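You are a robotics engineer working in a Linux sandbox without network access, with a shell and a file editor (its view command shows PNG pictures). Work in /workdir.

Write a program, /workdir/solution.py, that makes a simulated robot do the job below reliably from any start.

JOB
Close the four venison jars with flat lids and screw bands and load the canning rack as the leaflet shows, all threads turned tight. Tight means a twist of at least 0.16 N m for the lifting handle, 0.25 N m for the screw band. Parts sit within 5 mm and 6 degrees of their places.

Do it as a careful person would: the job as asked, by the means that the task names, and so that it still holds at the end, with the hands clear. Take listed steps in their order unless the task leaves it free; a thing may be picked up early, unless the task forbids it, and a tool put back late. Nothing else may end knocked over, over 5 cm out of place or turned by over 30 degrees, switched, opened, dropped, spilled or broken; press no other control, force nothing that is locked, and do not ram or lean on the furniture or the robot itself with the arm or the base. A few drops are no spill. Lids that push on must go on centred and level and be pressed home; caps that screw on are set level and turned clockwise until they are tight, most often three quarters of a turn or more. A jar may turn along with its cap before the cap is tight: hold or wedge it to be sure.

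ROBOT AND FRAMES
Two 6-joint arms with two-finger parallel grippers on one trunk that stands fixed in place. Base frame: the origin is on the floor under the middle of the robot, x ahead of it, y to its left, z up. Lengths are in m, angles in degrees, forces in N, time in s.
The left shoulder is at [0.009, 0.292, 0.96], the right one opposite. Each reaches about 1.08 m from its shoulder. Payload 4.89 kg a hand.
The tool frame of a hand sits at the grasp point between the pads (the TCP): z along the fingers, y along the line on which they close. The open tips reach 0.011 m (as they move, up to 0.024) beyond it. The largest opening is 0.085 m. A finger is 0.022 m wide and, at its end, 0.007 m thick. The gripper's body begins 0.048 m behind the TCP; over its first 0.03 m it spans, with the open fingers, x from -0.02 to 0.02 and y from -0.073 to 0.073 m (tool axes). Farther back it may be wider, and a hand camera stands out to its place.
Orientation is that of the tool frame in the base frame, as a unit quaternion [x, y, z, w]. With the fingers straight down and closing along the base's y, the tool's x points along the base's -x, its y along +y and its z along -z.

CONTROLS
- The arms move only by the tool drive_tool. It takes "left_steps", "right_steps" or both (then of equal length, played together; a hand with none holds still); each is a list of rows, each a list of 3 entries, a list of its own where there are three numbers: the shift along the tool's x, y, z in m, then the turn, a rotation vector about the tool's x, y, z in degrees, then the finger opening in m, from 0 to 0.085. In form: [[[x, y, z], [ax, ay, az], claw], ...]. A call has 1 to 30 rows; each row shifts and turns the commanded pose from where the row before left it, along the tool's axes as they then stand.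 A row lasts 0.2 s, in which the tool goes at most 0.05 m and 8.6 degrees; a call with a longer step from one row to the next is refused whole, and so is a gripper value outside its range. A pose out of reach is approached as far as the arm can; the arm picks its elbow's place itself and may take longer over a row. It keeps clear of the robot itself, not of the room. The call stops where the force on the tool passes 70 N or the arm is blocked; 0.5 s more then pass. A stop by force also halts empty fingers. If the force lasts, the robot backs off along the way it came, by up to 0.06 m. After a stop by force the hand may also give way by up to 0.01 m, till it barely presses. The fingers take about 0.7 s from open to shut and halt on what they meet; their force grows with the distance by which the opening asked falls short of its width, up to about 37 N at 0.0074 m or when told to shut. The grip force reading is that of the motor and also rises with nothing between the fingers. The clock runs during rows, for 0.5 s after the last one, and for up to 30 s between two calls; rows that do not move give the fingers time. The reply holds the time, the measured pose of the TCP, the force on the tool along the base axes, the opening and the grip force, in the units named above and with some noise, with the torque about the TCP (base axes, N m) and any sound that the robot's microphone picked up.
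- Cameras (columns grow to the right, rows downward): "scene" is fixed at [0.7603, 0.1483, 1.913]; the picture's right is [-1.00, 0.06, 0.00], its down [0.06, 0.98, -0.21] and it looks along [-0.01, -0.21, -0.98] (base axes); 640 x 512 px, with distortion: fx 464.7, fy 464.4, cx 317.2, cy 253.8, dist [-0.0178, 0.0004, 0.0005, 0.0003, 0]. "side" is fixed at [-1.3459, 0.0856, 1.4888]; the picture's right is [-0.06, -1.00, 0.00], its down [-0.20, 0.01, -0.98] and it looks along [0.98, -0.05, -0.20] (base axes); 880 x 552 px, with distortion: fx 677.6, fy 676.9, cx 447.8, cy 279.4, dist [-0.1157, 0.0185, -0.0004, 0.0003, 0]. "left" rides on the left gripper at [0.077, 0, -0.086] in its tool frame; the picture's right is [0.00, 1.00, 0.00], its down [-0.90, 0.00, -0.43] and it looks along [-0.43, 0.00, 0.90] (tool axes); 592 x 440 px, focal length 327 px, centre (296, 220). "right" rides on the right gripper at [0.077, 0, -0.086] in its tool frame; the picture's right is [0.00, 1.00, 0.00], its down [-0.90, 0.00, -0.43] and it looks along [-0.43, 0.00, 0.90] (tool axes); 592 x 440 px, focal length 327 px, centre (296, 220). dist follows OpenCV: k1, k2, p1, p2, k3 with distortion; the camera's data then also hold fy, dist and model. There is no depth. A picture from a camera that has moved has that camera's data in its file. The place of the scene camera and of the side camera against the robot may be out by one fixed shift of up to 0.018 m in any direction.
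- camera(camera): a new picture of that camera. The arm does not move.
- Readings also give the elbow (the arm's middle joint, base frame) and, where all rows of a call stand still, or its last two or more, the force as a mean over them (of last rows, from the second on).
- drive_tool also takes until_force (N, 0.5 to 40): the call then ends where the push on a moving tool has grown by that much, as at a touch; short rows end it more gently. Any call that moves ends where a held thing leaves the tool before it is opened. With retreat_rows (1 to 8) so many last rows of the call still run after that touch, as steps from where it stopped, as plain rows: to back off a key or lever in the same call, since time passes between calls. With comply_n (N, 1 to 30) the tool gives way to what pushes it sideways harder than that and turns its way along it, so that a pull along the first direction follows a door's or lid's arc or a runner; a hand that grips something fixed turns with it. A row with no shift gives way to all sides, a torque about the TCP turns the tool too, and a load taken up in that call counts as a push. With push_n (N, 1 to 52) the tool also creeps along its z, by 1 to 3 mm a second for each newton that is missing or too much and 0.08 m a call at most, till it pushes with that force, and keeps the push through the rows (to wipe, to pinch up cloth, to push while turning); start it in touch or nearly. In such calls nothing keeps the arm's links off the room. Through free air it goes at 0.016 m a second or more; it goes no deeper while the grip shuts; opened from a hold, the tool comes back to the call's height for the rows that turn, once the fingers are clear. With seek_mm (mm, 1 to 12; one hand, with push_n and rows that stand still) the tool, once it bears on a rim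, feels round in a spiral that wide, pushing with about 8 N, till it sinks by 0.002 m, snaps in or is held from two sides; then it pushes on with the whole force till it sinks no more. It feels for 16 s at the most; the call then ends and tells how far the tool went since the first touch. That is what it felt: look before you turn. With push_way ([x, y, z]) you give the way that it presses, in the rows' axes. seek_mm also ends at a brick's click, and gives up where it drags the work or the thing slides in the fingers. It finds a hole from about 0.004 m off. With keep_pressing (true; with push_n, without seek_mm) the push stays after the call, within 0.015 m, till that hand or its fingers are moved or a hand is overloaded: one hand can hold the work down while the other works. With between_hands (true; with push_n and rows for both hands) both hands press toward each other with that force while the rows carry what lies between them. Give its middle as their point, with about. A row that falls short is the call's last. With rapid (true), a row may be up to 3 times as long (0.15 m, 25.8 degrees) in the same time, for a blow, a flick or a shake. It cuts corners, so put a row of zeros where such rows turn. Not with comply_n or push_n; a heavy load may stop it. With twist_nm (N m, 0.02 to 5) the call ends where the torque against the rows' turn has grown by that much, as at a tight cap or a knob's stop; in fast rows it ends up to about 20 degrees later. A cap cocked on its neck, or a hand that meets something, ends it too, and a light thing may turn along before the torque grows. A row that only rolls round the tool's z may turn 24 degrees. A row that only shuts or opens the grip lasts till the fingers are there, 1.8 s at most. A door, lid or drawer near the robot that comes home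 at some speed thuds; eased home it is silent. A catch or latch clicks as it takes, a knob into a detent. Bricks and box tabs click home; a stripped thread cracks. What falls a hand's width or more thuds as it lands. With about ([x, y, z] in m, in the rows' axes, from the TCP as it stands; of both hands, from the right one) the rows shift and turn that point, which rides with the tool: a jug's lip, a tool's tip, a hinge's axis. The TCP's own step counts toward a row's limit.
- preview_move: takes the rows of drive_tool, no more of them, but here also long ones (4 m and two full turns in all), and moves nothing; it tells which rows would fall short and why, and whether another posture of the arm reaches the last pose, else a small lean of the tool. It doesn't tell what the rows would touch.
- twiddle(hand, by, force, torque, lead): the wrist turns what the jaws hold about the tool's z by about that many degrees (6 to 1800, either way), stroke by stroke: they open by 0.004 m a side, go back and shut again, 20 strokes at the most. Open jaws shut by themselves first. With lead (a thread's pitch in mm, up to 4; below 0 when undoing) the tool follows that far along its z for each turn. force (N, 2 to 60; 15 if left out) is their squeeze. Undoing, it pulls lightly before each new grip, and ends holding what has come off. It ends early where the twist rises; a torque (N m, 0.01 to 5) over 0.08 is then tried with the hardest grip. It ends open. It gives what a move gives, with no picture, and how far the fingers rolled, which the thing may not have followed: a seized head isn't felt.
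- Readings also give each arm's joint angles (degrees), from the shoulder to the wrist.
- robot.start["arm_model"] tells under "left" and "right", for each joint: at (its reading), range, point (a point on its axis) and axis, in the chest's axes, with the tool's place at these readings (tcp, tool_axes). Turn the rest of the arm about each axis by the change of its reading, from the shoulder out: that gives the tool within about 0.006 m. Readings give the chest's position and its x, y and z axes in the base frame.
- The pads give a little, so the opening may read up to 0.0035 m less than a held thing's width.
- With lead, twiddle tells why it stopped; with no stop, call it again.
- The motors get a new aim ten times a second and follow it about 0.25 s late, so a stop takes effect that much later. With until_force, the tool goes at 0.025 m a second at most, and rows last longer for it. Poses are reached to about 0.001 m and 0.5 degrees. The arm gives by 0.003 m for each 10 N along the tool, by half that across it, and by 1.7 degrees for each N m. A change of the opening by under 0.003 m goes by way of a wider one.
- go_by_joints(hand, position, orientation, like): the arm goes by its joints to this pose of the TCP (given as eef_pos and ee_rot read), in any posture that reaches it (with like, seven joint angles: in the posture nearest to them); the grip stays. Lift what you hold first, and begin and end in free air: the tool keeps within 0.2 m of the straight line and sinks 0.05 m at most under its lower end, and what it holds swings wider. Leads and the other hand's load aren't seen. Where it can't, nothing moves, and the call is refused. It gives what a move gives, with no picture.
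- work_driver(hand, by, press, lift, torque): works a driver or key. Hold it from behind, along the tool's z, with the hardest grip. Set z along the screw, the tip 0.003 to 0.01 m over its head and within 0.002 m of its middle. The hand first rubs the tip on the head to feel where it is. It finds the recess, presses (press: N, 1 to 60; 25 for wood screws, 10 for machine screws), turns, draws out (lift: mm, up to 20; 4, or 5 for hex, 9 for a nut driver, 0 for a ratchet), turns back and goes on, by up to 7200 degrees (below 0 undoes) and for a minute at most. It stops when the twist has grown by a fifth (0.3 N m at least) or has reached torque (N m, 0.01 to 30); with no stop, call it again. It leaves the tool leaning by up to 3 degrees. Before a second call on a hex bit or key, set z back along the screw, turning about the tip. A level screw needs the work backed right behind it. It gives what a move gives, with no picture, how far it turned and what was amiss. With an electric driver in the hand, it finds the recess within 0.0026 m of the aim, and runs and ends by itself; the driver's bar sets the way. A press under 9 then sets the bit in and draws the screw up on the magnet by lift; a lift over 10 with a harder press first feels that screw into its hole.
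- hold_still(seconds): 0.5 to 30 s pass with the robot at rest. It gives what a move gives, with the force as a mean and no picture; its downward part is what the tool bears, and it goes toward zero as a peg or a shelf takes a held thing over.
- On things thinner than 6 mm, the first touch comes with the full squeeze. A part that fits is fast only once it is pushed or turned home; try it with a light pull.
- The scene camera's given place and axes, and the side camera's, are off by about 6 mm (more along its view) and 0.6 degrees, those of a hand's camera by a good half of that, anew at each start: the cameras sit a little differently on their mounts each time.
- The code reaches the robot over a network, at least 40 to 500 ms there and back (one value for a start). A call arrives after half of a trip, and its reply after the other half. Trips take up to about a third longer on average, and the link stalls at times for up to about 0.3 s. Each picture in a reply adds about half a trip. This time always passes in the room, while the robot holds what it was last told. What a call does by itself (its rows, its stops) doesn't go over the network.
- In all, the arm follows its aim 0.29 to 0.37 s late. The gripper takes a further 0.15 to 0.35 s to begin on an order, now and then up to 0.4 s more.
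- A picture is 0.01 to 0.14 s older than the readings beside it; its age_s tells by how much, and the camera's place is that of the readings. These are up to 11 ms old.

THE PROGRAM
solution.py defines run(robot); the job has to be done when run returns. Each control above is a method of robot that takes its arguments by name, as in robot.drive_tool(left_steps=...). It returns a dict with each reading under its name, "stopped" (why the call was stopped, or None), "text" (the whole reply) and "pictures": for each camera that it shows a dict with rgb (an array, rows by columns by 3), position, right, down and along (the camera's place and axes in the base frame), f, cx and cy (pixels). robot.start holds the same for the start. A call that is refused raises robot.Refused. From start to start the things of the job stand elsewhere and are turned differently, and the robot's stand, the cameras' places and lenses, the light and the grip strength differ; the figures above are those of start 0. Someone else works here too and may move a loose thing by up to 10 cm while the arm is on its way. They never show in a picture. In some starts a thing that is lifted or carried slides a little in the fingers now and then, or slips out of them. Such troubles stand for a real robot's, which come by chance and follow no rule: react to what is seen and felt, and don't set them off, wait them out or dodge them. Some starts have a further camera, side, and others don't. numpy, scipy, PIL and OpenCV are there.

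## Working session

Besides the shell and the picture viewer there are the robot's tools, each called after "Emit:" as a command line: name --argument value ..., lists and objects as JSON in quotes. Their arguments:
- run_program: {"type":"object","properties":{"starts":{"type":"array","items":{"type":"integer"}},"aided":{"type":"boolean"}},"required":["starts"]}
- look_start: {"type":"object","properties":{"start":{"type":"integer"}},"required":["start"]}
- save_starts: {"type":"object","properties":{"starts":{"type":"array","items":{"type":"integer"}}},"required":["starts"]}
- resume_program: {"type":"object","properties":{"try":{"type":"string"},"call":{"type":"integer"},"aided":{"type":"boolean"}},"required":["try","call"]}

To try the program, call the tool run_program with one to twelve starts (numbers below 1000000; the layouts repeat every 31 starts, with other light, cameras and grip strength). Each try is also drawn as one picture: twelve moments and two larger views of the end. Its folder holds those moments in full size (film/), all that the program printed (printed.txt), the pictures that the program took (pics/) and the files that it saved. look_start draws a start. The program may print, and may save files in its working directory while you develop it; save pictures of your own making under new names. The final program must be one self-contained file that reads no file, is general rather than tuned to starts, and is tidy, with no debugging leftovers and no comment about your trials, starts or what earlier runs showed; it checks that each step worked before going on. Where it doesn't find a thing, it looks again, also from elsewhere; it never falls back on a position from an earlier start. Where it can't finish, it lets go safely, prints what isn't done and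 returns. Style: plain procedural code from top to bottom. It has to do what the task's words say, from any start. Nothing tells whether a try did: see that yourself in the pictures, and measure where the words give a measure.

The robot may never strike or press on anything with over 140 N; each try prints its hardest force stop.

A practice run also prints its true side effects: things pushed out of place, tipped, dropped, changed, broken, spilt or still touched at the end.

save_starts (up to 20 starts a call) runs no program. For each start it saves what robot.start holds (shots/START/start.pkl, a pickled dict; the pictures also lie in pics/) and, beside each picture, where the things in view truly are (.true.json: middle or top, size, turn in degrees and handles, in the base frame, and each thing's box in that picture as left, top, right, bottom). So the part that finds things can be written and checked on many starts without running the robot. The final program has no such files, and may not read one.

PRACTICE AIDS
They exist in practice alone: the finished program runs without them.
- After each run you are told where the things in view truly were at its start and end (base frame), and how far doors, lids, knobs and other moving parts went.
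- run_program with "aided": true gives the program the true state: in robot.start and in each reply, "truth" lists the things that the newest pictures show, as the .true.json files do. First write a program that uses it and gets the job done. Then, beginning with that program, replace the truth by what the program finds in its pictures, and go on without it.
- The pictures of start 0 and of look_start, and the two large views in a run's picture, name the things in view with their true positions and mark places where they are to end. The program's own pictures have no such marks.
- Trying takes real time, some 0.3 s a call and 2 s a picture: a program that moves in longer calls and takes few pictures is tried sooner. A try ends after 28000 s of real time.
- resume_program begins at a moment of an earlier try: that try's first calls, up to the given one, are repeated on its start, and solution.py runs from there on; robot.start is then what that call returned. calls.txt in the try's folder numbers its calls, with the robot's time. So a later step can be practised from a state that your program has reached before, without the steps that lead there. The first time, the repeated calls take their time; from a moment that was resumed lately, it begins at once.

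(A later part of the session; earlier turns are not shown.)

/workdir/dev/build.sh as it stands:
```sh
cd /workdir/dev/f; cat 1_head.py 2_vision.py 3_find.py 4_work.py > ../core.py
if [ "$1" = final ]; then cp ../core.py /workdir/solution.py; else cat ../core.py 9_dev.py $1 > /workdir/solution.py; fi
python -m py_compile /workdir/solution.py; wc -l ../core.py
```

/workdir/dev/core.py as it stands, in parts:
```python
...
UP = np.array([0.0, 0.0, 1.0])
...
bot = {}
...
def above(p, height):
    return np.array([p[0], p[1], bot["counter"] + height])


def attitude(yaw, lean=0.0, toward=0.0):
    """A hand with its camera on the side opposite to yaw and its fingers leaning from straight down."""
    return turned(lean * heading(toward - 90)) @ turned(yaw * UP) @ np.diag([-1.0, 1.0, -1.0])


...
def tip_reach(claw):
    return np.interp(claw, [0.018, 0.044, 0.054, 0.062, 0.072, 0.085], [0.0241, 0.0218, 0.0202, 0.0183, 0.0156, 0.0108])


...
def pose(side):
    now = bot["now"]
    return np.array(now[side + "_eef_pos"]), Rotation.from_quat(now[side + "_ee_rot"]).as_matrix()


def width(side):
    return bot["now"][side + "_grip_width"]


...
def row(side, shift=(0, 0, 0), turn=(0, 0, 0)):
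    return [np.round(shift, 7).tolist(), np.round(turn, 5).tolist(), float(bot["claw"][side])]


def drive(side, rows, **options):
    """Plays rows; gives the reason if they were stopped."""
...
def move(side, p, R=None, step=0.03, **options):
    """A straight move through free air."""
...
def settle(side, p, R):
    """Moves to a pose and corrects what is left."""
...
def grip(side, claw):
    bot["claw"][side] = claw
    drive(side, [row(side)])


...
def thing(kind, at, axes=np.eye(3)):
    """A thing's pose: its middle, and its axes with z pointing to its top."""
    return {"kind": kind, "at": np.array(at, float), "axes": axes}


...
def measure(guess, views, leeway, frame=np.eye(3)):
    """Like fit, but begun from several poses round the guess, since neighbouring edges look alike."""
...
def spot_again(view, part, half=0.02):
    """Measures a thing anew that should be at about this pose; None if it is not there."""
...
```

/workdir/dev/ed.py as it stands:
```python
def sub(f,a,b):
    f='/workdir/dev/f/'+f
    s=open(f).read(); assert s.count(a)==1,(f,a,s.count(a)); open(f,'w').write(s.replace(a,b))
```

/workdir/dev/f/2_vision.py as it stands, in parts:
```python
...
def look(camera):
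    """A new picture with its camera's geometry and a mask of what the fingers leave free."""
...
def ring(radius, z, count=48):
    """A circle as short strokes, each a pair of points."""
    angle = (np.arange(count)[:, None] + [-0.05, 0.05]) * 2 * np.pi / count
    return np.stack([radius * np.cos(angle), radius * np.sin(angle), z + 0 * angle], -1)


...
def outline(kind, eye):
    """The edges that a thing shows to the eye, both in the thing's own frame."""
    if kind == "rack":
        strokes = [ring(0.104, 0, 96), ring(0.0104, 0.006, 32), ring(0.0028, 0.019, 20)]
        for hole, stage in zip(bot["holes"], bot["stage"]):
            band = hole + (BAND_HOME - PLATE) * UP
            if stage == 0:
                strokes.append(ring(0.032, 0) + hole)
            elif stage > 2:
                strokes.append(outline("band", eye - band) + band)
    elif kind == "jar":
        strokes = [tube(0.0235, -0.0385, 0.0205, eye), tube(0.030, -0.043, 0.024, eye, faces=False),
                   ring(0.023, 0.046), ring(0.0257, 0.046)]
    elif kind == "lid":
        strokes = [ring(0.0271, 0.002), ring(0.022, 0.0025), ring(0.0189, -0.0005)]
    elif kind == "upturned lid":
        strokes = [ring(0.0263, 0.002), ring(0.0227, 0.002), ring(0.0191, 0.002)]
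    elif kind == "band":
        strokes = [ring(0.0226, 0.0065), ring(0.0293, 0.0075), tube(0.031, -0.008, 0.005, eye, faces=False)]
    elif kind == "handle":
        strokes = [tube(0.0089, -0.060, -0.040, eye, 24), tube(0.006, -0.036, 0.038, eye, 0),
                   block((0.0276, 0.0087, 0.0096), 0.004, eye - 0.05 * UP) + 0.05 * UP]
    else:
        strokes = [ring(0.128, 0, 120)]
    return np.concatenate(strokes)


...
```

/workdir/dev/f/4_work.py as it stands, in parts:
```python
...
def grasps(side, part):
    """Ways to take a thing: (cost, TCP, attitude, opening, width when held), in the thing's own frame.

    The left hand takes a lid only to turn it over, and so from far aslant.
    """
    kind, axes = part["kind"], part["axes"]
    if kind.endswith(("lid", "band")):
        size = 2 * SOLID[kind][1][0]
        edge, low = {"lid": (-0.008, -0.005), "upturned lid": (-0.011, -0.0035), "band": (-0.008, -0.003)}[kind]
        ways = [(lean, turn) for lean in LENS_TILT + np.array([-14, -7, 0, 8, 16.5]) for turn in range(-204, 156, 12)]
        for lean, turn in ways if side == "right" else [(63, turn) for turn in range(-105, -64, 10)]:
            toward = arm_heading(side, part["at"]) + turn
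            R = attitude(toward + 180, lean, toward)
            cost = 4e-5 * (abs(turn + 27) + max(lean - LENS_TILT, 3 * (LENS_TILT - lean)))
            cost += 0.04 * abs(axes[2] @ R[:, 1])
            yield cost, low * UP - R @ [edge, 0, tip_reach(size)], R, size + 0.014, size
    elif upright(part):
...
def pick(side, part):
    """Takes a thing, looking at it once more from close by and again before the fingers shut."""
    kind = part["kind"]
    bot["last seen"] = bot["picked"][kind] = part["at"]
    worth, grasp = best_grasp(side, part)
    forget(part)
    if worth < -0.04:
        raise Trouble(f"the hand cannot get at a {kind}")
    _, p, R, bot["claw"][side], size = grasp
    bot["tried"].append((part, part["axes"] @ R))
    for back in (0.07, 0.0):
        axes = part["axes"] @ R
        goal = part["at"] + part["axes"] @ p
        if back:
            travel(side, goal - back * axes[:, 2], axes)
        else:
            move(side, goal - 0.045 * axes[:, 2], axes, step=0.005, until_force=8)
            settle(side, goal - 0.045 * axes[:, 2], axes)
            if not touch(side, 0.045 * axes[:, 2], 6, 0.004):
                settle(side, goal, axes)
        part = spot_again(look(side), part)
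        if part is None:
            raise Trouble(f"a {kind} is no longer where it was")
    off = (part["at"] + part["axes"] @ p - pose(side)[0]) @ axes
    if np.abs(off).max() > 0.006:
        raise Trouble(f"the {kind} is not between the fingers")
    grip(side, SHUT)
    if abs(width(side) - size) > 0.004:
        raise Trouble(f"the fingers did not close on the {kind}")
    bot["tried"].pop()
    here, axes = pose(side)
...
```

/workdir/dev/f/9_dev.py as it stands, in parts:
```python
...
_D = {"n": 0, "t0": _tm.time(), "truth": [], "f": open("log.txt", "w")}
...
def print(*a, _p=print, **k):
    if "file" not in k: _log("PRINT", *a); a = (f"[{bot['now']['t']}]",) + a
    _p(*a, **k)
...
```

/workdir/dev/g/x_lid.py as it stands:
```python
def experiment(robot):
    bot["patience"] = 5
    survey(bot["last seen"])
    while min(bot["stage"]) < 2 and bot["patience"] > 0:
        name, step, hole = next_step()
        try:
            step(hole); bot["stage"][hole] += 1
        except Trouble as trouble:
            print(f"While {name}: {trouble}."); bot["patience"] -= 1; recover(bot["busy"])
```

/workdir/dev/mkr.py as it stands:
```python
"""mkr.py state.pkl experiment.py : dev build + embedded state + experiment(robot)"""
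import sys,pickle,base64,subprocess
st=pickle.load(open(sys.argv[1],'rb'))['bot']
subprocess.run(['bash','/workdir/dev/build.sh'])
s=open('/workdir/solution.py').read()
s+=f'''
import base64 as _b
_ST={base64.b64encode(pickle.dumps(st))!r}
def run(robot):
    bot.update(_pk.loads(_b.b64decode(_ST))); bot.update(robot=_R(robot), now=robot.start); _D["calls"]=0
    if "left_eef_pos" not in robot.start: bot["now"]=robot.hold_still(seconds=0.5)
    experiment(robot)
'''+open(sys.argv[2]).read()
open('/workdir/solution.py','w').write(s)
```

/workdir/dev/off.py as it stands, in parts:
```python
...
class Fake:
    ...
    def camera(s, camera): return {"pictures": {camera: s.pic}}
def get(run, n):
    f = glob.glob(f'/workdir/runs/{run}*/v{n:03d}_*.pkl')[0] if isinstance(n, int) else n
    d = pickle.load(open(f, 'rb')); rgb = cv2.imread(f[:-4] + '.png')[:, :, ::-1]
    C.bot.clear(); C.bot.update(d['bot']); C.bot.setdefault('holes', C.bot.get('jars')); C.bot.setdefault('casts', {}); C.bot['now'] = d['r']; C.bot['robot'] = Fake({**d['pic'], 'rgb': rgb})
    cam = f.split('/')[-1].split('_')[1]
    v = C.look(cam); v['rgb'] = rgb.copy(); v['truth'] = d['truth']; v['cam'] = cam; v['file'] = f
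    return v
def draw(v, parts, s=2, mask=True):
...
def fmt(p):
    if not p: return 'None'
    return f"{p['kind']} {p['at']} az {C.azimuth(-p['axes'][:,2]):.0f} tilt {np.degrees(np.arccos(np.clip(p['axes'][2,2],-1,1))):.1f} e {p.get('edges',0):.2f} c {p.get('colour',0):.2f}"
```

```bash
cd /workdir; export PYTHONPATH=$PYTHONPATH:/workdir/dev; ls runs/036_start37/*.png | tail -8; python - <<'E'
from off import *
f=sorted(glob.glob('/workdir/runs/036_start37/v*_left_pick.pkl'))[0]
v=get(0,f); t=[t for t in v['truth'] if t['name'].endswith('lid') and t['tilt']>90][0]; print(t)
p=C.measure(C.thing('upturned lid',t['centre']),[v],[0.004,0.004,0.001,0,0,0]); print(fmt(p))
cv2.imwrite('dev/a.png',draw(v,[p],2))
E
```

```text
runs/036_start37/v014_right_survey.png
runs/036_start37/v015_right_pick.png
runs/036_start37/v016_right_pick.png
runs/036_start37/v017_left_survey.png
runs/036_start37/v018_left_survey.png
runs/036_start37/v019_left_pick.png
runs/036_start37/v020_left_survey.png
runs/036_start37/v021_left_survey.png
{'name': 'flat lid', 'centre': [0.489, 0.128, 0.916], 'size': [0.054, 0.054, 0.005], 'yaw': -123.0, 'tilt': 180, 'foot_top_z': [0.914, 0.919]}
upturned lid [0.4887 0.1297 0.9156] az -180 tilt 0.0 e 0.40 c 1.00
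```

View /workdir/dev/a.png

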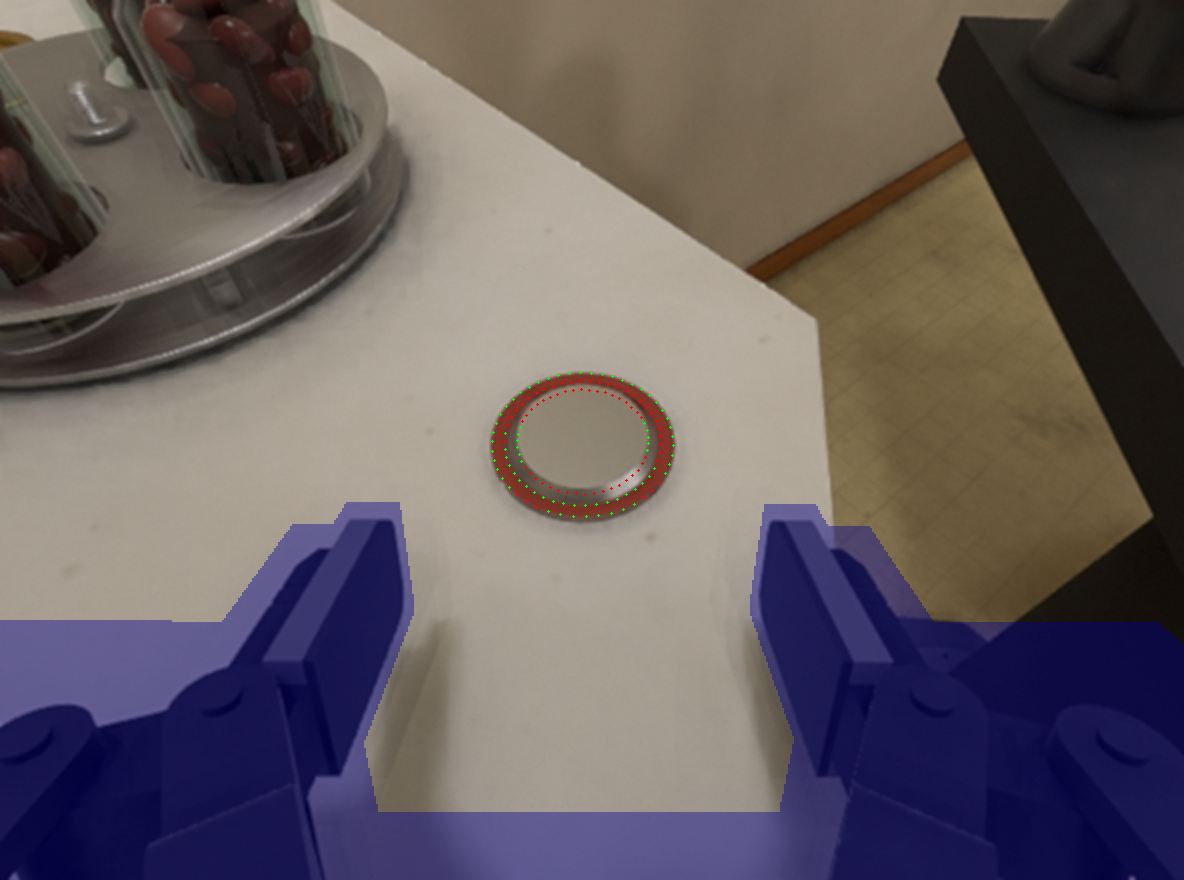

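```bash
cd /workdir; export PYTHONPATH=$PYTHONPATH:/workdir/dev; python - <<'E'
from ed import sub
sub('2_vision.py','ring(0.0263, 0.002), ring(0.0227, 0.002), ring(0.0191, 0.002)','ring(0.0263, -0.0008), ring(0.0227, -0.0008), ring(0.0188, 0.0025)')
E
bash dev/build.sh; python - <<'E'
from off import *
for f in sorted(glob.glob('/workdir/runs/036_start37/v*_pick.pkl'))+sorted(glob.glob('/workdir/runs/034_start45/v*_pick.pkl'))[:4]:
    v=get(0,f); t=[t for t in v['truth'] if t['name'].endswith('lid') and t['tilt']>90][0]
    p=C.measure(C.thing('upturned lid',t['centre']),[v],[0.004,0.004,0.001,0,0,0]); print(f[-22:],fmt(p),((p['at']-t['centre'])*1000).round(1))
E
cat > dev/g/x_flange.py <<'E'
def experiment(robot):
    s = "right"; lid = thing("upturned lid", [0.8753, -0.2318, 0.9163]); toward = 30
    for lean, claw, under in [(0, 0, 0.002), (0, 0.051, 0.002), (8, 0, 0.002), (8, 0.051, 0.002), (26, 0.051, 0.002), (15, 0, 0.003), (15, 0.051, 0.003), (26, 0, 0.003), (3, 0, 0.003), (8, 0, 0.001)]:
        R = attitude(toward + 180, lean, toward); bot["claw"][s] = 0.066
        def goal(): return above(lid["at"], -under) - R @ [-0.011 if lean > 5 else -0.004, 0, tip_reach(0.054)]
        (travel if pose(s)[0][2] > 1.05 else move)(s, goal() - 0.04 * R[:, 2], R)
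        settle(s, goal() - 0.04 * R[:, 2], R)
        seen = spot_again(look(s), lid, 0.04)
        if not seen: print("lost"); return
        lid = thing("upturned lid", above(seen["at"], 0.0025))
        move(s, goal() - 0.02 * R[:, 2], R); move(s, goal(), R, step=0.004); move(s, goal(), R)
        grip(s, claw); w = width(s); F = bot["now"][s + "_wrist_force"]; g = bot["now"][s + "_gripper_force"]; here = pose(s)[0]; out = []
        for d in (0.008, 0.02, 0.004, 0.02, 0.004):
            n = 0
            while np.linalg.norm(pose(s)[0] - here - d * UP) > 0.002 and n < 2:
                out.append(drive(s, [row(s, (here + d * UP - pose(s)[0]) @ pose(s)[1]), row(s)])); n += 1
        robot2 = bot["robot"].camera(camera=s)
        z = [t["centre"] for t in _D["truth"] if t["name"].endswith("lid") and t["tilt"] > 90]
        print(lean, claw, under, "w", w, "g", g, "F", F, "->", width(s), z, "LEFT" if any(out) else "held")
        move(s, here + 0.001 * UP, R); grip(s, 0.066); move(s, here + 0.03 * UP, R)
E
python dev/mkr.py runs/032_start37/s0339.pkl dev/g/x_flange.py
```

```text
1247 ../core.py
37/v003_right_pick.pkl upturned lid [ 0.8752 -0.2319  0.9175] az -180 tilt 0.0 e 0.69 c 1.00 [0.2 0.1 1.5]
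37/v004_right_pick.pkl upturned lid [ 0.8751 -0.2319  0.9172] az -180 tilt 0.0 e 0.64 c 1.00 [0.1 0.1 1.2]
37/v007_right_pick.pkl upturned lid [ 0.8828 -0.219   0.9178] az -180 tilt 0.0 e 0.76 c 1.00 [-0.2 -0.   1.8]
37/v008_right_pick.pkl upturned lid [ 0.883  -0.2188  0.9174] az -180 tilt 0.0 e 0.65 c 1.00 [0.  0.2 1.4]
37/v011_right_pick.pkl upturned lid [ 0.8856 -0.2243  0.9178] az -180 tilt 0.0 e 0.76 c 1.00 [-0.4 -0.3  1.8]
37/v012_right_pick.pkl upturned lid [ 0.886  -0.2243  0.9173] az -180 tilt 0.0 e 0.67 c 1.00 [ 0.  -0.3  1.3]
37/v015_right_pick.pkl upturned lid [ 0.8964 -0.2543  0.9176] az -180 tilt 0.0 e 0.69 c 1.00 [ 0.4 -0.3  1.6]
37/v016_right_pick.pkl upturned lid [ 0.8964 -0.2543  0.9174] az -180 tilt 0.0 e 0.64 c 1.00 [ 0.4 -0.3  1.4]
t37/v019_left_pick.pkl upturned lid [0.4889 0.1291 0.9175] az -180 tilt 0.0 e 0.59 c 1.00 [-0.1  1.1  1.5]
45/v003_right_pick.pkl upturned lid [ 0.8807 -0.0076  0.9233] az -180 tilt 0.0 e 0.77 c 1.00 [-0.3  0.4  1.3]
45/v004_right_pick.pkl upturned lid [ 0.8823 -0.0072  0.9228] az -180 tilt 0.0 e 0.76 c 1.00 [0.3 0.8 0.8]
45/v007_right_pick.pkl upturned lid [ 0.8818 -0.0075  0.9236] az -180 tilt 0.0 e 0.72 c 1.00 [-0.2 -0.5  1.6]
45/v008_right_pick.pkl upturned lid [ 0.8835 -0.0068  0.9231] az -180 tilt 0.0 e 0.77 c 1.00 [-0.5  0.2  1.1]
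1247 ../core.py
```

Emit:
resume_program --try "032_start37" --call 339 --aided true

```text
start 37: the program ran to its end; ended at 1061 s after 186 calls; force stops 0; side effects: none; picture: runs/037_start37/film.png
truly, at the start (base frame, m): canning rack middle [0.679, 0.023, 0.938], turned -43.0 degrees; venison jar middle [0.49, 0.129, 0.96], turned -70.0 degrees; flat lid middle [0.964, -0.092, 0.932], turned -57.0 degrees; venison jar middle [0.581, 0.2, 0.96], turned 37.0 degrees; flat lid middle [1.012, -0.164, 0.932], turned -57.0 degrees; venison jar middle [0.464, 0.326, 0.96], turned 93.0 degrees; flat lid middle [0.891, -0.14, 0.932], turned -57.0 degrees; venison jar middle [0.646, 0.347, 0.96], turned -179.0 degrees; flat lid middle [0.938, -0.212, 0.932], turned -57.0 degrees; lifting handle middle [0.751, 0.171, 0.923], turned 43.0 degrees; screw band middle [0.738, -0.158, 0.922], turned -64.0 degrees; screw band middle [0.807, -0.242, 0.922], turned -32.0 degrees; screw band middle [0.884, -0.313, 0.922], turned -26.0 degrees; screw band middle [0.81, -0.069, 0.922], turned -37.0 degrees
truly, at the end (base frame, m): canning rack middle [0.679, 0.023, 0.938], turned -43.0 degrees; venison jar middle [0.68, -0.043, 0.966], turned -51.0 degrees; flat lid middle [0.68, -0.043, 1.011], turned -48.0 degrees; venison jar middle [0.745, 0.025, 0.966], turned 47.0 degrees; flat lid middle [1.017, -0.15, 0.932], turned -54.0 degrees; venison jar middle [0.615, 0.021, 0.966], turned 89.0 degrees; flat lid middle [0.745, 0.025, 1.011], turned -50.0 degrees; venison jar middle [0.677, 0.088, 0.966], turned 176.0 degrees; flat lid middle [0.874, -0.229, 0.916], turned -51.0 degrees; lifting handle middle [0.751, 0.171, 0.923], turned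 43.0 degrees; screw band middle [0.738, -0.158, 0.922], turned -64.0 degrees; screw band middle [0.807, -0.242, 0.922], turned -32.0 degrees; screw band middle [0.884, -0.313, 0.922], turned -26.0 degrees; screw band middle [0.81, -0.069, 0.922], turned -37.0 degrees; ribbed draining board middle [0.956, -0.142, 0.922], turned -54.0 degrees; leaflet middle [1.107, 0.063, 1.09], turned -45.0 degrees
[865.6] 0 0 0.002 w 0.0005 g 3.1 F [0.2, 1.5, 16.9] -> 0.0 [[0.876, -0.232, 0.916]] LEFT
[886.6] 0 0.051 0.002 w 0.0517 g 1.6 F [-1.3, 1.8, 6.9] -> 0.0508 [[0.875, -0.23, 0.916]] held
[906.5] 8 0 0.002 w 0.0535 g 28.3 F [-1.7, 1.4, 4.7] -> 0.0535 [[0.875, -0.23, 0.921]] held
[928.2] 8 0.051 0.002 w 0.0536 g 8.1 F [-0.2, 0.3, 2.6] -> 0.0536 [[0.875, -0.231, 0.92]] held
[949.0] 26 0.051 0.002 w 0.0535 g 8.1 F [0.0, 0.9, 3.0] -> 0.0535 [[0.874, -0.231, 0.921]] held
[971.9] 15 0 0.003 w 0.0536 g 28.3 F [0.4, -1.2, 7.4] -> 0.0536 [[0.874, -0.23, 0.921]] held
[991.6] 15 0.051 0.003 w 0.0536 g 7.8 F [-1.0, 0.9, 5.4] -> 0.0536 [[0.875, -0.23, 0.921]] held
[1015.1] 26 0 0.003 w 0.0537 g 28.7 F [-3.4, 0.3, 7.4] -> 0.0537 [[0.875, -0.229, 0.921]] held
[1037.8] 3 0 0.003 w 0.0163 g 7.5 F [-1.5, 1.2, 22.8] -> 0.0001 [[0.874, -0.23, 0.916]] LEFT
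[1057.0] 8 0 0.001 w 0.0536 g 29.3 F [0.6, 0.5, 3.1] -> 0.053 [[0.874, -0.229, 0.921]] held
```

```bash
cd /workdir; export PYTHONPATH=$PYTHONPATH:/workdir/dev; python - <<'E'
from ed import sub
sub('2_vision.py','ring(0.0263, -0.0008), ring(0.0227, -0.0008), ring(0.0188, 0.0025)','ring(0.0263, 0), ring(0.0227, 0), ring(0.0188, 0.0033)')
sub('4_work.py','"upturned lid": (-0.011, -0.0035)','"upturned lid": (-0.011, -0.0055)')
sub('4_work.py','f"the hand cannot get at a {kind}"','f"the hand cannot get at the {kind}"')
sub('4_work.py','f"a {kind} is no longer where it was"','f"the {kind} is no longer where it was"')
E
python dev/mkr.py runs/032_start37/s0339.pkl dev/g/x_lid.py; sed -i 's/while min(bot\["stage"\]) < 2 and/while sum(bot["stage"]) < 7 and/; s/bot\["patience"\] = 5/bot["patience"] = 4/' solution.py
```

```text
1247 ../core.py
```

Emit:
resume_program --try "032_start37" --call 339 --aided true

```text
start 37: the program ran to its end; ended at 1076 s after 85 calls; force stops 0; side effects: none; picture: runs/038_start37/film.png
truly, at the start (base frame, m): canning rack middle [0.679, 0.023, 0.938], turned -43.0 degrees; venison jar middle [0.49, 0.129, 0.96], turned -70.0 degrees; flat lid middle [0.964, -0.092, 0.932], turned -57.0 degrees; venison jar middle [0.581, 0.2, 0.96], turned 37.0 degrees; flat lid middle [1.012, -0.164, 0.932], turned -57.0 degrees; venison jar middle [0.464, 0.326, 0.96], turned 93.0 degrees; flat lid middle [0.891, -0.14, 0.932], turned -57.0 degrees; venison jar middle [0.646, 0.347, 0.96], turned -179.0 degrees; flat lid middle [0.938, -0.212, 0.932], turned -57.0 degrees; lifting handle middle [0.751, 0.171, 0.923], turned 43.0 degrees; screw band middle [0.738, -0.158, 0.922], turned -64.0 degrees; screw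 band middle [0.807, -0.242, 0.922], turned -32.0 degrees; screw band middle [0.884, -0.313, 0.922], turned -26.0 degrees; screw band middle [0.81, -0.069, 0.922], turned -37.0 degrees
truly, at the end (base frame, m): canning rack middle [0.679, 0.023, 0.938], turned -43.0 degrees; venison jar middle [0.68, -0.043, 0.966], turned -51.0 degrees; flat lid middle [0.68, -0.043, 1.011], turned -48.0 degrees; venison jar middle [0.745, 0.025, 0.966], turned 47.0 degrees; flat lid middle [1.019, -0.149, 0.932], turned -53.0 degrees; venison jar middle [0.615, 0.021, 0.966], turned 89.0 degrees; flat lid middle [0.745, 0.025, 1.011], turned -50.0 degrees; venison jar middle [0.677, 0.088, 0.966], turned 176.0 degrees; flat lid middle [0.677, 0.088, 1.011], turned 169.0 degrees; lifting handle middle [0.751, 0.171, 0.923], turned 43.0 degrees; screw band middle [0.738, -0.158, 0.922], turned -64.0 degrees; screw band middle [0.807, -0.242, 0.922], turned -32.0 degrees; screw band middle [0.884, -0.313, 0.922], turned -26.0 degrees; screw band middle [0.81, -0.069, 0.922], turned -37.0 degrees; steel mixing bowl middle [0.898, 0.262, 0.976], turned -45.0 degrees; ribbed draining board middle [0.958, -0.141, 0.922], turned -53.0 degrees
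```

```bash
cd /workdir; R=$(ls -d runs/*_start37 | tail -1); echo $R; grep -v "scan \(band\|jar\|bowl\|handle\)" $R/log.txt | grep -v "look v" | cut -c1-190 | head -60
```

```text
runs/038_start37
[835.0 23]   scan lid [ 1.018  -0.1497  0.9319] az -9 tilt 1.2 e 0.66 c 1.00 err [ 1.   0.3 -0.1] ttilt 0
[835.0 23]   scan upturned lid [ 0.8754 -0.2315  0.9164] az -115 tilt 1.8 e 0.62 c 1.00 err [0.4 0.5 0.4] ttilt 180
[835.0 30] STEP #4 laying a lid 2 [2, 2, 1, 1] loose bababababohaliup
[835.0 31]   grasp upturned lid -0.0004 gap 0.119 lean 26 to -32
[866.8 48]   again upturned lid -> upturned lid [ 0.8752 -0.232   0.917 ] az -180 tilt 0.0 e 0.70 c 1.00 err [0.2 0.  1. ] ttilt 180 moved [-0.3 -0.5  0.6]
[877.1]   #13 touch<pick right {'until_force': 6} [0.8763, -0.2335, 0.9342] F [-0.1, 0.1, 2.0] M [0.05, -0.03, 0.0] w 0.0684 
[878.2 56]   again upturned lid -> upturned lid [ 0.8753 -0.2319  0.9166] az -180 tilt 0.0 e 0.64 c 1.00 err [0.3 0.1 0.6] ttilt 180 moved [ 0.2  0.  -0.5]
[880.9 58]   grip 0.0 0.054 28.7
[896.0]   #21 touch<put_down right {'until_force': 4} [0.4899, 0.1281, 0.9616] F [-0.4, -0.1, -0.2] M [-0.03, 0.04, -0.01] w 0.054 
[898.4]   #22 touch<put_down right {'until_force': 4} [0.4897, 0.1281, 0.9372] F [0.4, 0.2, 0.7] M [-0.01, 0.03, 0.0] w 0.054 row 9 (right hand): the force on the tool changed by as muc
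[915.5 100]   scan upturned lid [0.4896 0.1278 0.9178] az 28 tilt 3.4 e 0.66 c 0.95 err [-0.4  0.8  1.8] ttilt 180
[915.5 104]   grasp upturned lid -0.003 gap 0.925 lean 63 to -84
[946.4 122]   again upturned lid -> upturned lid [0.49   0.1291 0.918 ] az -180 tilt 0.0 e 0.57 c 1.00 err [-0.   2.1  2. ] ttilt 180 moved [0.4 1.3 0.2]
[955.4]   #38 touch<pick left {'until_force': 6} [0.4884, 0.1427, 0.9313] F [0.3, -0.3, 1.8] M [-0.02, 0.04, 0.02] w 0.0684 
[956.5 130]   again upturned lid -> upturned lid [0.4899 0.1279 0.9173] az -180 tilt 0.0 e 0.69 c 1.00 err [-0.1  0.9  1.3] ttilt 180 moved [-0.1 -1.2 -0.7]
[959.4 132]   grip 0.0 0.0536 28.5
[976.1]   #46 touch<put_down left {'until_force': 4} [0.4894, 0.1424, 0.96] F [0.5, 0.0, -0.1] M [-0.02, -0.01, -0.01] w 0.0536 
[977.8]   #47 touch<put_down left {'until_force': 4} [0.49, 0.1421, 0.947] F [0.0, -0.3, -1.3] M [0.01, 0.0, 0.02] w 0.0536 row 6 (left hand): the force on the tool changed by as much
[991.7 186]   scan lid [0.4905 0.1384 0.9175] az 12 tilt 1.5 e 0.75 c 1.00 err [0.5 0.4 1.5] ttilt 0
[991.7 191]   grasp lid -0.0001 gap 0.519 lean 26 to 17
[1036.7 212]   again lid -> lid [0.4903 0.1384 0.9175] az -180 tilt 0.0 e 0.79 c 1.00 err [0.3 0.4 1.5] ttilt 0 moved [-0.1 -0.1 -0. ]
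[1044.6]   #63 touch<pick right {'until_force': 6} [0.4891, 0.138, 0.9347] F [-0.4, -0.1, -1.0] M [0.01, 0.0, 0.03] w 0.0684 
[1045.8 220]   again lid -> lid [0.4904 0.1383 0.9172] az -180 tilt 0.0 e 0.76 c 1.00 err [0.4 0.3 1.2] ttilt 0 moved [ 0.1 -0.1 -0.3]
[1048.3 221]   grip 0.0 0.054 28.8
[1055.8 229]   load lid [0.6176 0.0911 1.0547] az 139 tilt 0.2 e 0.00 c 0.00 err [0.6 0.1 0.7] ttilt 0 tool [-6.9 -0.1 18.6]
[1055.8 229]   again jar -> jar [0.6773 0.0878 0.9659] az -180 tilt 0.0 e 0.54 c 0.97 err [ 0.3 -0.2 -0.1] ttilt 0 moved [-0.4  0.5 -0.1]
[1063.6 239]   load lid [0.6778 0.0875 1.0365] az 106 tilt 0.4 e 0.00 c 0.00 err [-0.2 -0.5  0.5] ttilt 0 tool [-6.9 -0.1 18.6]
[1072.9]   #82 touch<insert right {'until_force': 3} [0.6753, 0.0884, 1.0323] F [0.6, 0.1, 0.5] M [-0.04, -0.01, 0.03] w 0.054 row 11 (right hand): the force on the tool changed by as mu
[1075.6 250]   again lid -> lid [0.6769 0.0885 1.0127] az -180 tilt 0.0 e 0.79 c 1.00 err [-0.1  0.5  1.7] ttilt 0 moved [-0.4  0.8  1.2]
```

```bash
cd /workdir; grep -B9 -A3 "met something" runs/032_start35/log.txt | grep -v scan | cut -c1-200 | head -30; echo; grep -n "tighten_band\|roll<" runs/032_start43/log.txt | cut -c1-230 | head -24; echo; cat runs/032*/log.txt | grep SHORT | awk '{print $4,$5,$6}' | sort | uniq -c
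```

```text
[242.9]   #62 touch<pick left {'until_force': 6} [0.6155, 0.1788, 0.9813] F [-0.5, -0.2, -1.3] M [0.0, -0.01, 0.0] w 0.0852 
[245.2 583] look v028_left_pick
[245.2 584]   again jar -> jar [0.6145 0.1781 0.9601] az -180 tilt 0.0 e 0.52 c 0.78 err [ 0.5 -0.9  0.1] ttilt 0 moved [-0.4 -0.3  0.7]
[247.9 587]   grip 0.0 0.0596 43.4
[249.0 589] FAULT jar 0.038 [0.6153 0.1784 0.992 ]
[252.7 593]   SHORT left pick load_jar [  2.  -2. -24.] slack 0.24
[256.5 599] look v029_left_checkrack
[256.5 600]   again rack -> rack [ 0.667  -0.0002  0.9438] az -180 tilt 0.0 e 0.69 c 1.00 err [ 0.  -0.2  5.8] ttilt 0 moved [ 0.1 -0.1 -0.6]
[262.5]   #73 move<g left {'until_force': 12} [0.7312, -0.0004, 1.0503] F [-0.4, -0.3, -1.9] M [-0.02, -0.04, 0.01] w 0.0493 row 15 (left hand): the force on the tool changed by as muc
[262.5 608] PRINT While loading a jar: the left arm met something on its way.
[271.6]   #76 touch<put_down left {'until_force': 4} [0.6169, 0.18, 1.0194] F [1.0, -0.4, -1.9] M [0.05, -0.05, 0.01] w 0.0493 row 24 (left hand): the force on the tool changed by as muc
[281.6 629] look v030_left_survey
[283.3 632] look v031_left_survey

318:[1212.8]   #471 roll<screw_band right {'push_n': 18, 'twist_nm': 0.25} [0.7228, -0.006, 1.039] F [0.5, 2.6, 18.0] M [0.06, 0.09, 0.01] w 0.0456 
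321:[1235.5]   #479 roll<screw_band right {'push_n': 18, 'twist_nm': 0.25} [0.7224, -0.0068, 1.0373] F [-1.6, -1.8, 18.5] M [-0.09, 0.1, 0.11] w 0.0447 
356:[1361.1]   #539 roll<screw_band right {'push_n': 18, 'twist_nm': 0.25} [0.6557, -0.0725, 1.0392] F [-2.1, -0.9, 18.1] M [-0.01, 0.01, 0.03] w 0.0455 
359:[1388.3]   #550 roll<screw_band right {'push_n': 18, 'twist_nm': 0.25} [0.6564, -0.0725, 1.0373] F [1.6, -0.2, 18.9] M [-0.15, 0.1, 0.03] w 0.0451 
392:[1519.1]   #615 roll<screw_band right {'push_n': 18, 'twist_nm': 0.25} [0.6566, 0.0582, 1.0393] F [-0.5, 1.1, 18.3] M [-0.01, 0.08, 0.02] w 0.0447 
395:[1544.3]   #625 roll<screw_band right {'push_n': 18, 'twist_nm': 0.25} [0.6562, 0.0577, 1.0372] F [-1.2, 0.1, 19.6] M [-0.01, -0.02, 0.11] w 0.0452 
427:[1670.5]   #687 roll<screw_band right {'push_n': 18, 'twist_nm': 0.25} [0.592, -0.009, 1.0391] F [-0.2, 0.7, 15.9] M [0.05, 0.1, 0.06] w 0.0455 
430:[1696.0]   #697 roll<screw_band right {'push_n': 18, 'twist_nm': 0.25} [0.5925, -0.0089, 1.0372] F [0.2, 0.7, 17.0] M [0.15, -0.04, 0.13] w 0.0457 
435:[1721.7]   #708 touch<tighten_band right {'until_force': 6} [0.7217, -0.0068, 0.9679] F [-0.7, -0.1, 1.2] M [-0.02, 0.04, -0.01] w 0.0851 row 19 (right hand): the force on the tool changed by as mu
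436:[1724.6]   #709 tighten_band<follow_leaflet right {'push_n': 52, 'keep_pressing': True} [0.7229, -0.0064, 0.9653] F [-3.2, -0.1, 51.8] M [0.06, -0.16, -0.01] w 0.0887 
437:[1729.3]   #711 roll<tighten_band right {'twist_nm': 0.9} [0.7238, -0.005, 0.9652] F [-0.8, -0.7, 54.7] M [-0.05, -0.12, 0.4] w 0.0887 
438:[1730.5 2911]   SHORT right tighten_band follow_leaflet [ 0.  0. -6.] slack 0.11
440:[1748.5]   #722 touch<tighten_band right {'until_force': 6} [0.7215, -0.0067, 0.9682] F [-0.5, -0.3, 1.7] M [0.01, -0.01, -0.02] w 0.0856 row 19 (right hand): the force on the tool changed by as mu
441:[1751.3]   #723 tighten_band<follow_leaflet right {'push_n': 52, 'keep_pressing': True} [0.722, -0.0057, 0.9657] F [-4.1, -3.3, 51.9] M [0.06, 0.09, 0.04] w 0.0887 
442:[1754.6]   #725 roll<tighten_band right {'twist_nm': 0.35} [0.7237, -0.0052, 0.9673] F [-1.0, 0.3, 4.8] M [-0.01, 0.01, 0.03] w 0.0866 row 4 (right hand): the torque grew by the amount asked; th
446:[1776.6]   #735 touch<tighten_band right {'until_force': 6} [0.658, -0.0719, 0.9678] F [-1.2, 0.0, 1.5] M [-0.03, -0.03, -0.04] w 0.0854 row 19 (right hand): the force on the tool changed by as mu
447:[1779.4]   #736 tighten_band<follow_leaflet right {'push_n': 52, 'keep_pressing': True} [0.6595, -0.0713, 0.9653] F [-2.4, -4.0, 51.1] M [0.19, -0.22, -0.05] w 0.0883 
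448:[1785.4]   #738 roll<tighten_band right {'twist_nm': 0.9} [0.6596, -0.0709, 0.9651] F [-6.6, -3.9, 57.7] M [0.05, -0.25, 0.33] w 0.089 
449:[1786.6 2993]   SHORT right tighten_band follow_leaflet [-0.  0. -6.] slack 0.194
451:[1804.5]   #749 touch<tighten_band right {'until_force': 6} [0.6569, -0.0722, 0.9684] F [0.0, 0.3, 2.1] M [0.02, -0.05, 0.01] w 0.0853 row 19 (right hand): the force on the tool changed by as mu
452:[1807.3]   #750 tighten_band<follow_leaflet right {'push_n': 52, 'keep_pressing': True} [0.6579, -0.0715, 0.9658] F [-5.6, -2.3, 51.4] M [0.1, -0.03, 0.04] w 0.0887 
453:[1809.8]   #752 roll<tighten_band right {'twist_nm': 0.35} [0.6589, -0.0717, 0.9671] F [0.0, -0.6, 7.9] M [0.06, 0.04, 0.02] w 0.0873 row 3 (right hand): the torque grew by the amount asked; th
457:[1835.0]   #764 touch<tighten_band right {'until_force': 6} [0.6579, 0.0601, 0.9668] F [-1.0, -0.7, 0.6] M [0.02, 0.0, 0.03] w 0.0853 row 19 (right hand): the force on the tool changed by as mu
458:[1837.9]   #765 tighten_band<follow_leaflet right {'push_n': 52, 'keep_pressing': True} [0.6585, 0.0606, 0.9651] F [-5.6, -2.3, 50.3] M [-0.02, 0.31, 0.0] w 0.0879 

      8 left park travel
      3 left pick load_jar
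      1 left release load_jar
      4 left screw_handle follow_leaflet
      3 left travel check_rack
      4 left travel insert
     34 left travel peer
      5 right park travel
      3 right pick cover
      5 right release recover
      3 right rise pick
      2 right rise recover
      1 right rise screw_band
     15 right tighten_band follow_leaflet
     10 right travel cover
     32 right travel peer
     13 right travel pick
```

```bash
cd /workdir; grep -B1 "SHORT left screw_handle\|SHORT left travel insert\|SHORT left park\|SHORT right rise screw\|SHORT right pick cover" runs/032*/log.txt | cut -c6-190 | head -60; grep -n "force on the tool passed\|passed\|over 70" runs/032_start43/log.txt | cut -c1-220;  sed -n 459,462p runs/032_start43/log.txt | cut -c1-220
```

```text
032_start35/log.txt-[376.0 746]   again rack -> rack [ 0.6671 -0.0002  0.9436] az -180 tilt 0.0 e 0.71 c 1.00 err [ 0.1 -0.2  5.6] ttilt 0 moved [-0.1 -0.1  0.1]
032_start35/log.txt:[378.6 749]   SHORT left travel insert [-0. -1. -4.] slack 0.045

032_start35/log.txt-[1759.9 3401] PRINT While laying a lid: no loose lid is to be seen.
032_start35/log.txt:[1777.6 3406]   SHORT left park travel [-4.  0. -1.] slack 0.295

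032_start37/log.txt-[767.2 1369]   grip 0.0 0.0536 28.9
032_start37/log.txt:[768.3 1370]   SHORT right pick cover [ 1. -2. -9.] slack 0.113

032_start41/log.txt-[370.2 770]   again rack -> rack [0.6337 0.1071 0.9443] az -180 tilt 0.0 e 0.71 c 1.00 err [0.7 0.1 6.3] ttilt 0 moved [ 0.1 -0.1  0.1]
032_start41/log.txt:[372.7 773]   SHORT left travel insert [-5.  1. -1.] slack 0.18

032_start41/log.txt-[486.2 911]   grasp lid -0.0001 gap 0.123 lean 26 to -9
032_start41/log.txt:[490.4 914]   SHORT left park travel [-6. -2.  2.] slack 0.293

032_start41/log.txt-[2034.5]   #834 roll<screw_band right {'push_n': 18, 'twist_nm': 0.25} [0.6363, 0.0428, 1.0372] F [-2.4, -0.2, 16.9] M [-0.02, 0.09, 0.12] w 0.0447 
032_start41/log.txt:[2035.8 3416]   SHORT right rise screw_band [  1.  -1. -11.] slack 0.097

032_start41/log.txt-[2806.5]   #1220 roll<screw_handle left {'push_n': 18} [0.6338, 0.1076, 1.0738] F [-1.3, -0.1, 17.4] M [0.07, 0.22, 0.31] w 0.0179 
032_start41/log.txt:[2810.1 4288]   SHORT left screw_handle follow_leaflet [ 2.  2. -7.] slack 0.141

032_start42/log.txt-[1689.4 3714]   scan bowl [0.8609 0.2967 1.0416] az 3 tilt 1.5 e 0.64 c 1.00 err [-2.1 -0.3 65.6] ttilt 0
032_start42/log.txt:[1714.8 3729]   SHORT left park travel [-1. -2. -3.] slack 0.296

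032_start42/log.txt-[2236.7 4781] STEP #540 laying a lid 3 [2, 2, 2, 1] loose bababababohaja
032_start42/log.txt:[2269.4 4799]   SHORT left park travel [ 1.  4. -3.] slack 0.296

032_start42/log.txt-[3111.3 6420]   scan bowl [0.8678 0.2994 1.0342] az 143 tilt 2.8 e 0.52 c 1.00 err [ 4.8  2.4 58.2] ttilt 0
032_start42/log.txt:[3146.1 6441]   SHORT left park travel [-2. -1. -5.] slack 0.299

032_start42/log.txt-[3273.0 6720]   scan lid [0.634  0.115  1.0113] az -2 tilt 2.0 e 0.65 c 1.00 err [-1.   0.   0.3] ttilt 0
032_start42/log.txt:[3307.1 6740]   SHORT left park travel [-2.  3. -3.] slack 0.298

032_start42/log.txt-[4117.9 8179]   scan bowl [0.861  0.2966 1.0413] az 16 tilt 1.7 e 0.59 c 1.00 err [-2.  -0.4 65.3] ttilt 0
032_start42/log.txt:[4144.7 8195]   SHORT left park travel [5. 3. 0.] slack 0.292

032_start42/log.txt-[4299.8 8439] STEP #819 laying a lid 3 [2, 2, 2, 1] loose bababababohaja
032_start42/log.txt:[4321.3 8449]   SHORT left park travel [ 2. -4. -1.] slack 0.293

032_start43/log.txt-[1108.4 2054]   grip 0.0 0.0538 23.8
032_start43/log.txt:[1109.6 2055]   SHORT right pick cover [  0.  -2. -10.] slack 0.085

032_start43/log.txt-[2198.0]   #928 roll<screw_handle left {'push_n': 18} [0.6576, -0.0074, 1.0745] F [-2.1, 0.1, 19.0] M [0.1, 0.07, 0.35] w 0.0182 
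032_start43/log.txt:[2202.3 3478]   SHORT left screw_handle follow_leaflet [ -1.   1. -10.] slack 0.076

032_start44/log.txt-[310.3 713]   again rack -> rack [0.6455 0.0594 0.9445] az -180 tilt 0.0 e 0.71 c 1.00 err [-0.5 -0.6  6.5] ttilt 0 moved [-0.5  0.   0.5]
032_start44/log.txt:[316.6 722]   SHORT left travel insert [ 3. -3. -1.] slack 0.122

032_start44/log.txt-[403.8 833]   again rack -> rack [0.6455 0.0594 0.9444] az -180 tilt 0.0 e 0.70 c 1.00 err [-0.5 -0.6  6.4] ttilt 0 moved [-0.   0.1 -0.1]
032_start44/log.txt:[407.1 838]   SHORT left travel insert [-3.  2.  0.] slack 0.156

032_start44/log.txt-[754.2 1451]   grip 0.0 0.0544 24.4
032_start44/log.txt:[755.3 1452]   SHORT right pick cover [ 0. -1. -5.] slack 0.032

032_start44/log.txt-[1998.9]   #920 roll<screw_handle left {'push_n': 18} [0.647, 0.0605, 1.0744] F [-2.6, 0.6, 17.2] M [0.03, -0.02, 0.63] w 0.0189 
032_start44/log.txt:[2002.4 3363]   SHORT left screw_handle follow_leaflet [-1.  1. -9.] slack 0.114

032_start46/log.txt-[1886.1]   #862 roll<screw_handle left {'push_n': 18} [0.6119, 0.0167, 1.0736] F [-2.1, 0.4, 18.0] M [0.08, 0.18, 0.33] w 0.018 
032_start46/log.txt:[1889.6 3170]   SHORT left screw_handle follow_leaflet [-0. -1. -8.] slack 0.118
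470:[1896.9]   #794 roll<tighten_band right {'twist_nm': 0.9} [0.5951, -0.006, 0.9666] F [-3.5, -0.2, 5.8] M [0.03, -0.13, 0.02] w 0.0869 row 10 (right hand): the force on the tool passed its limit
[1842.9]   #767 roll<tighten_band right {'twist_nm': 0.9} [0.6588, 0.0605, 0.9649] F [-2.1, -1.1, 54.3] M [-0.06, 0.32, 0.32] w 0.0886 
[1844.1 3074]   SHORT right tighten_band follow_leaflet [ 0.  0. -6.] slack 0.119
[1845.5]   #769 move<g right {} [0.6593, 0.0588, 0.983] F [1.1, -0.9, -0.2] M [0.02, 0.05, 0.03] w 0.0854 row 4 (right hand): the held thing left the tool; the comma
[1859.6]   #776 touch<tighten_band right {'until_force': 6} [0.6583, 0.0584, 0.9683] F [-0.1, 0.6, -0.2] M [0.01, -0.02, -0.03] w 0.0854 row 19 (right hand): the force on the tool changed by as mu
```

```bash
cd /workdir; bash dev/build.sh final; cp solution.py dev/final_039.py; awk 'length>120' solution.py | wc -l; grep -n "truth\|pickle\|open(" solution.py; ls runs | sed 's/.*start//' | sort -n | uniq | tr '\n' ' '
```

```text
1247 ../core.py
0
0 1 2 3 4 5 6 7 8 9 10 11 12 13 14 15 16 17 18 19 20 21 22 23 24 25 26 27 28 29 30 32 33 34 35 36 37 38 39 40 41 42 43 44 45 46 47 50 51 
```

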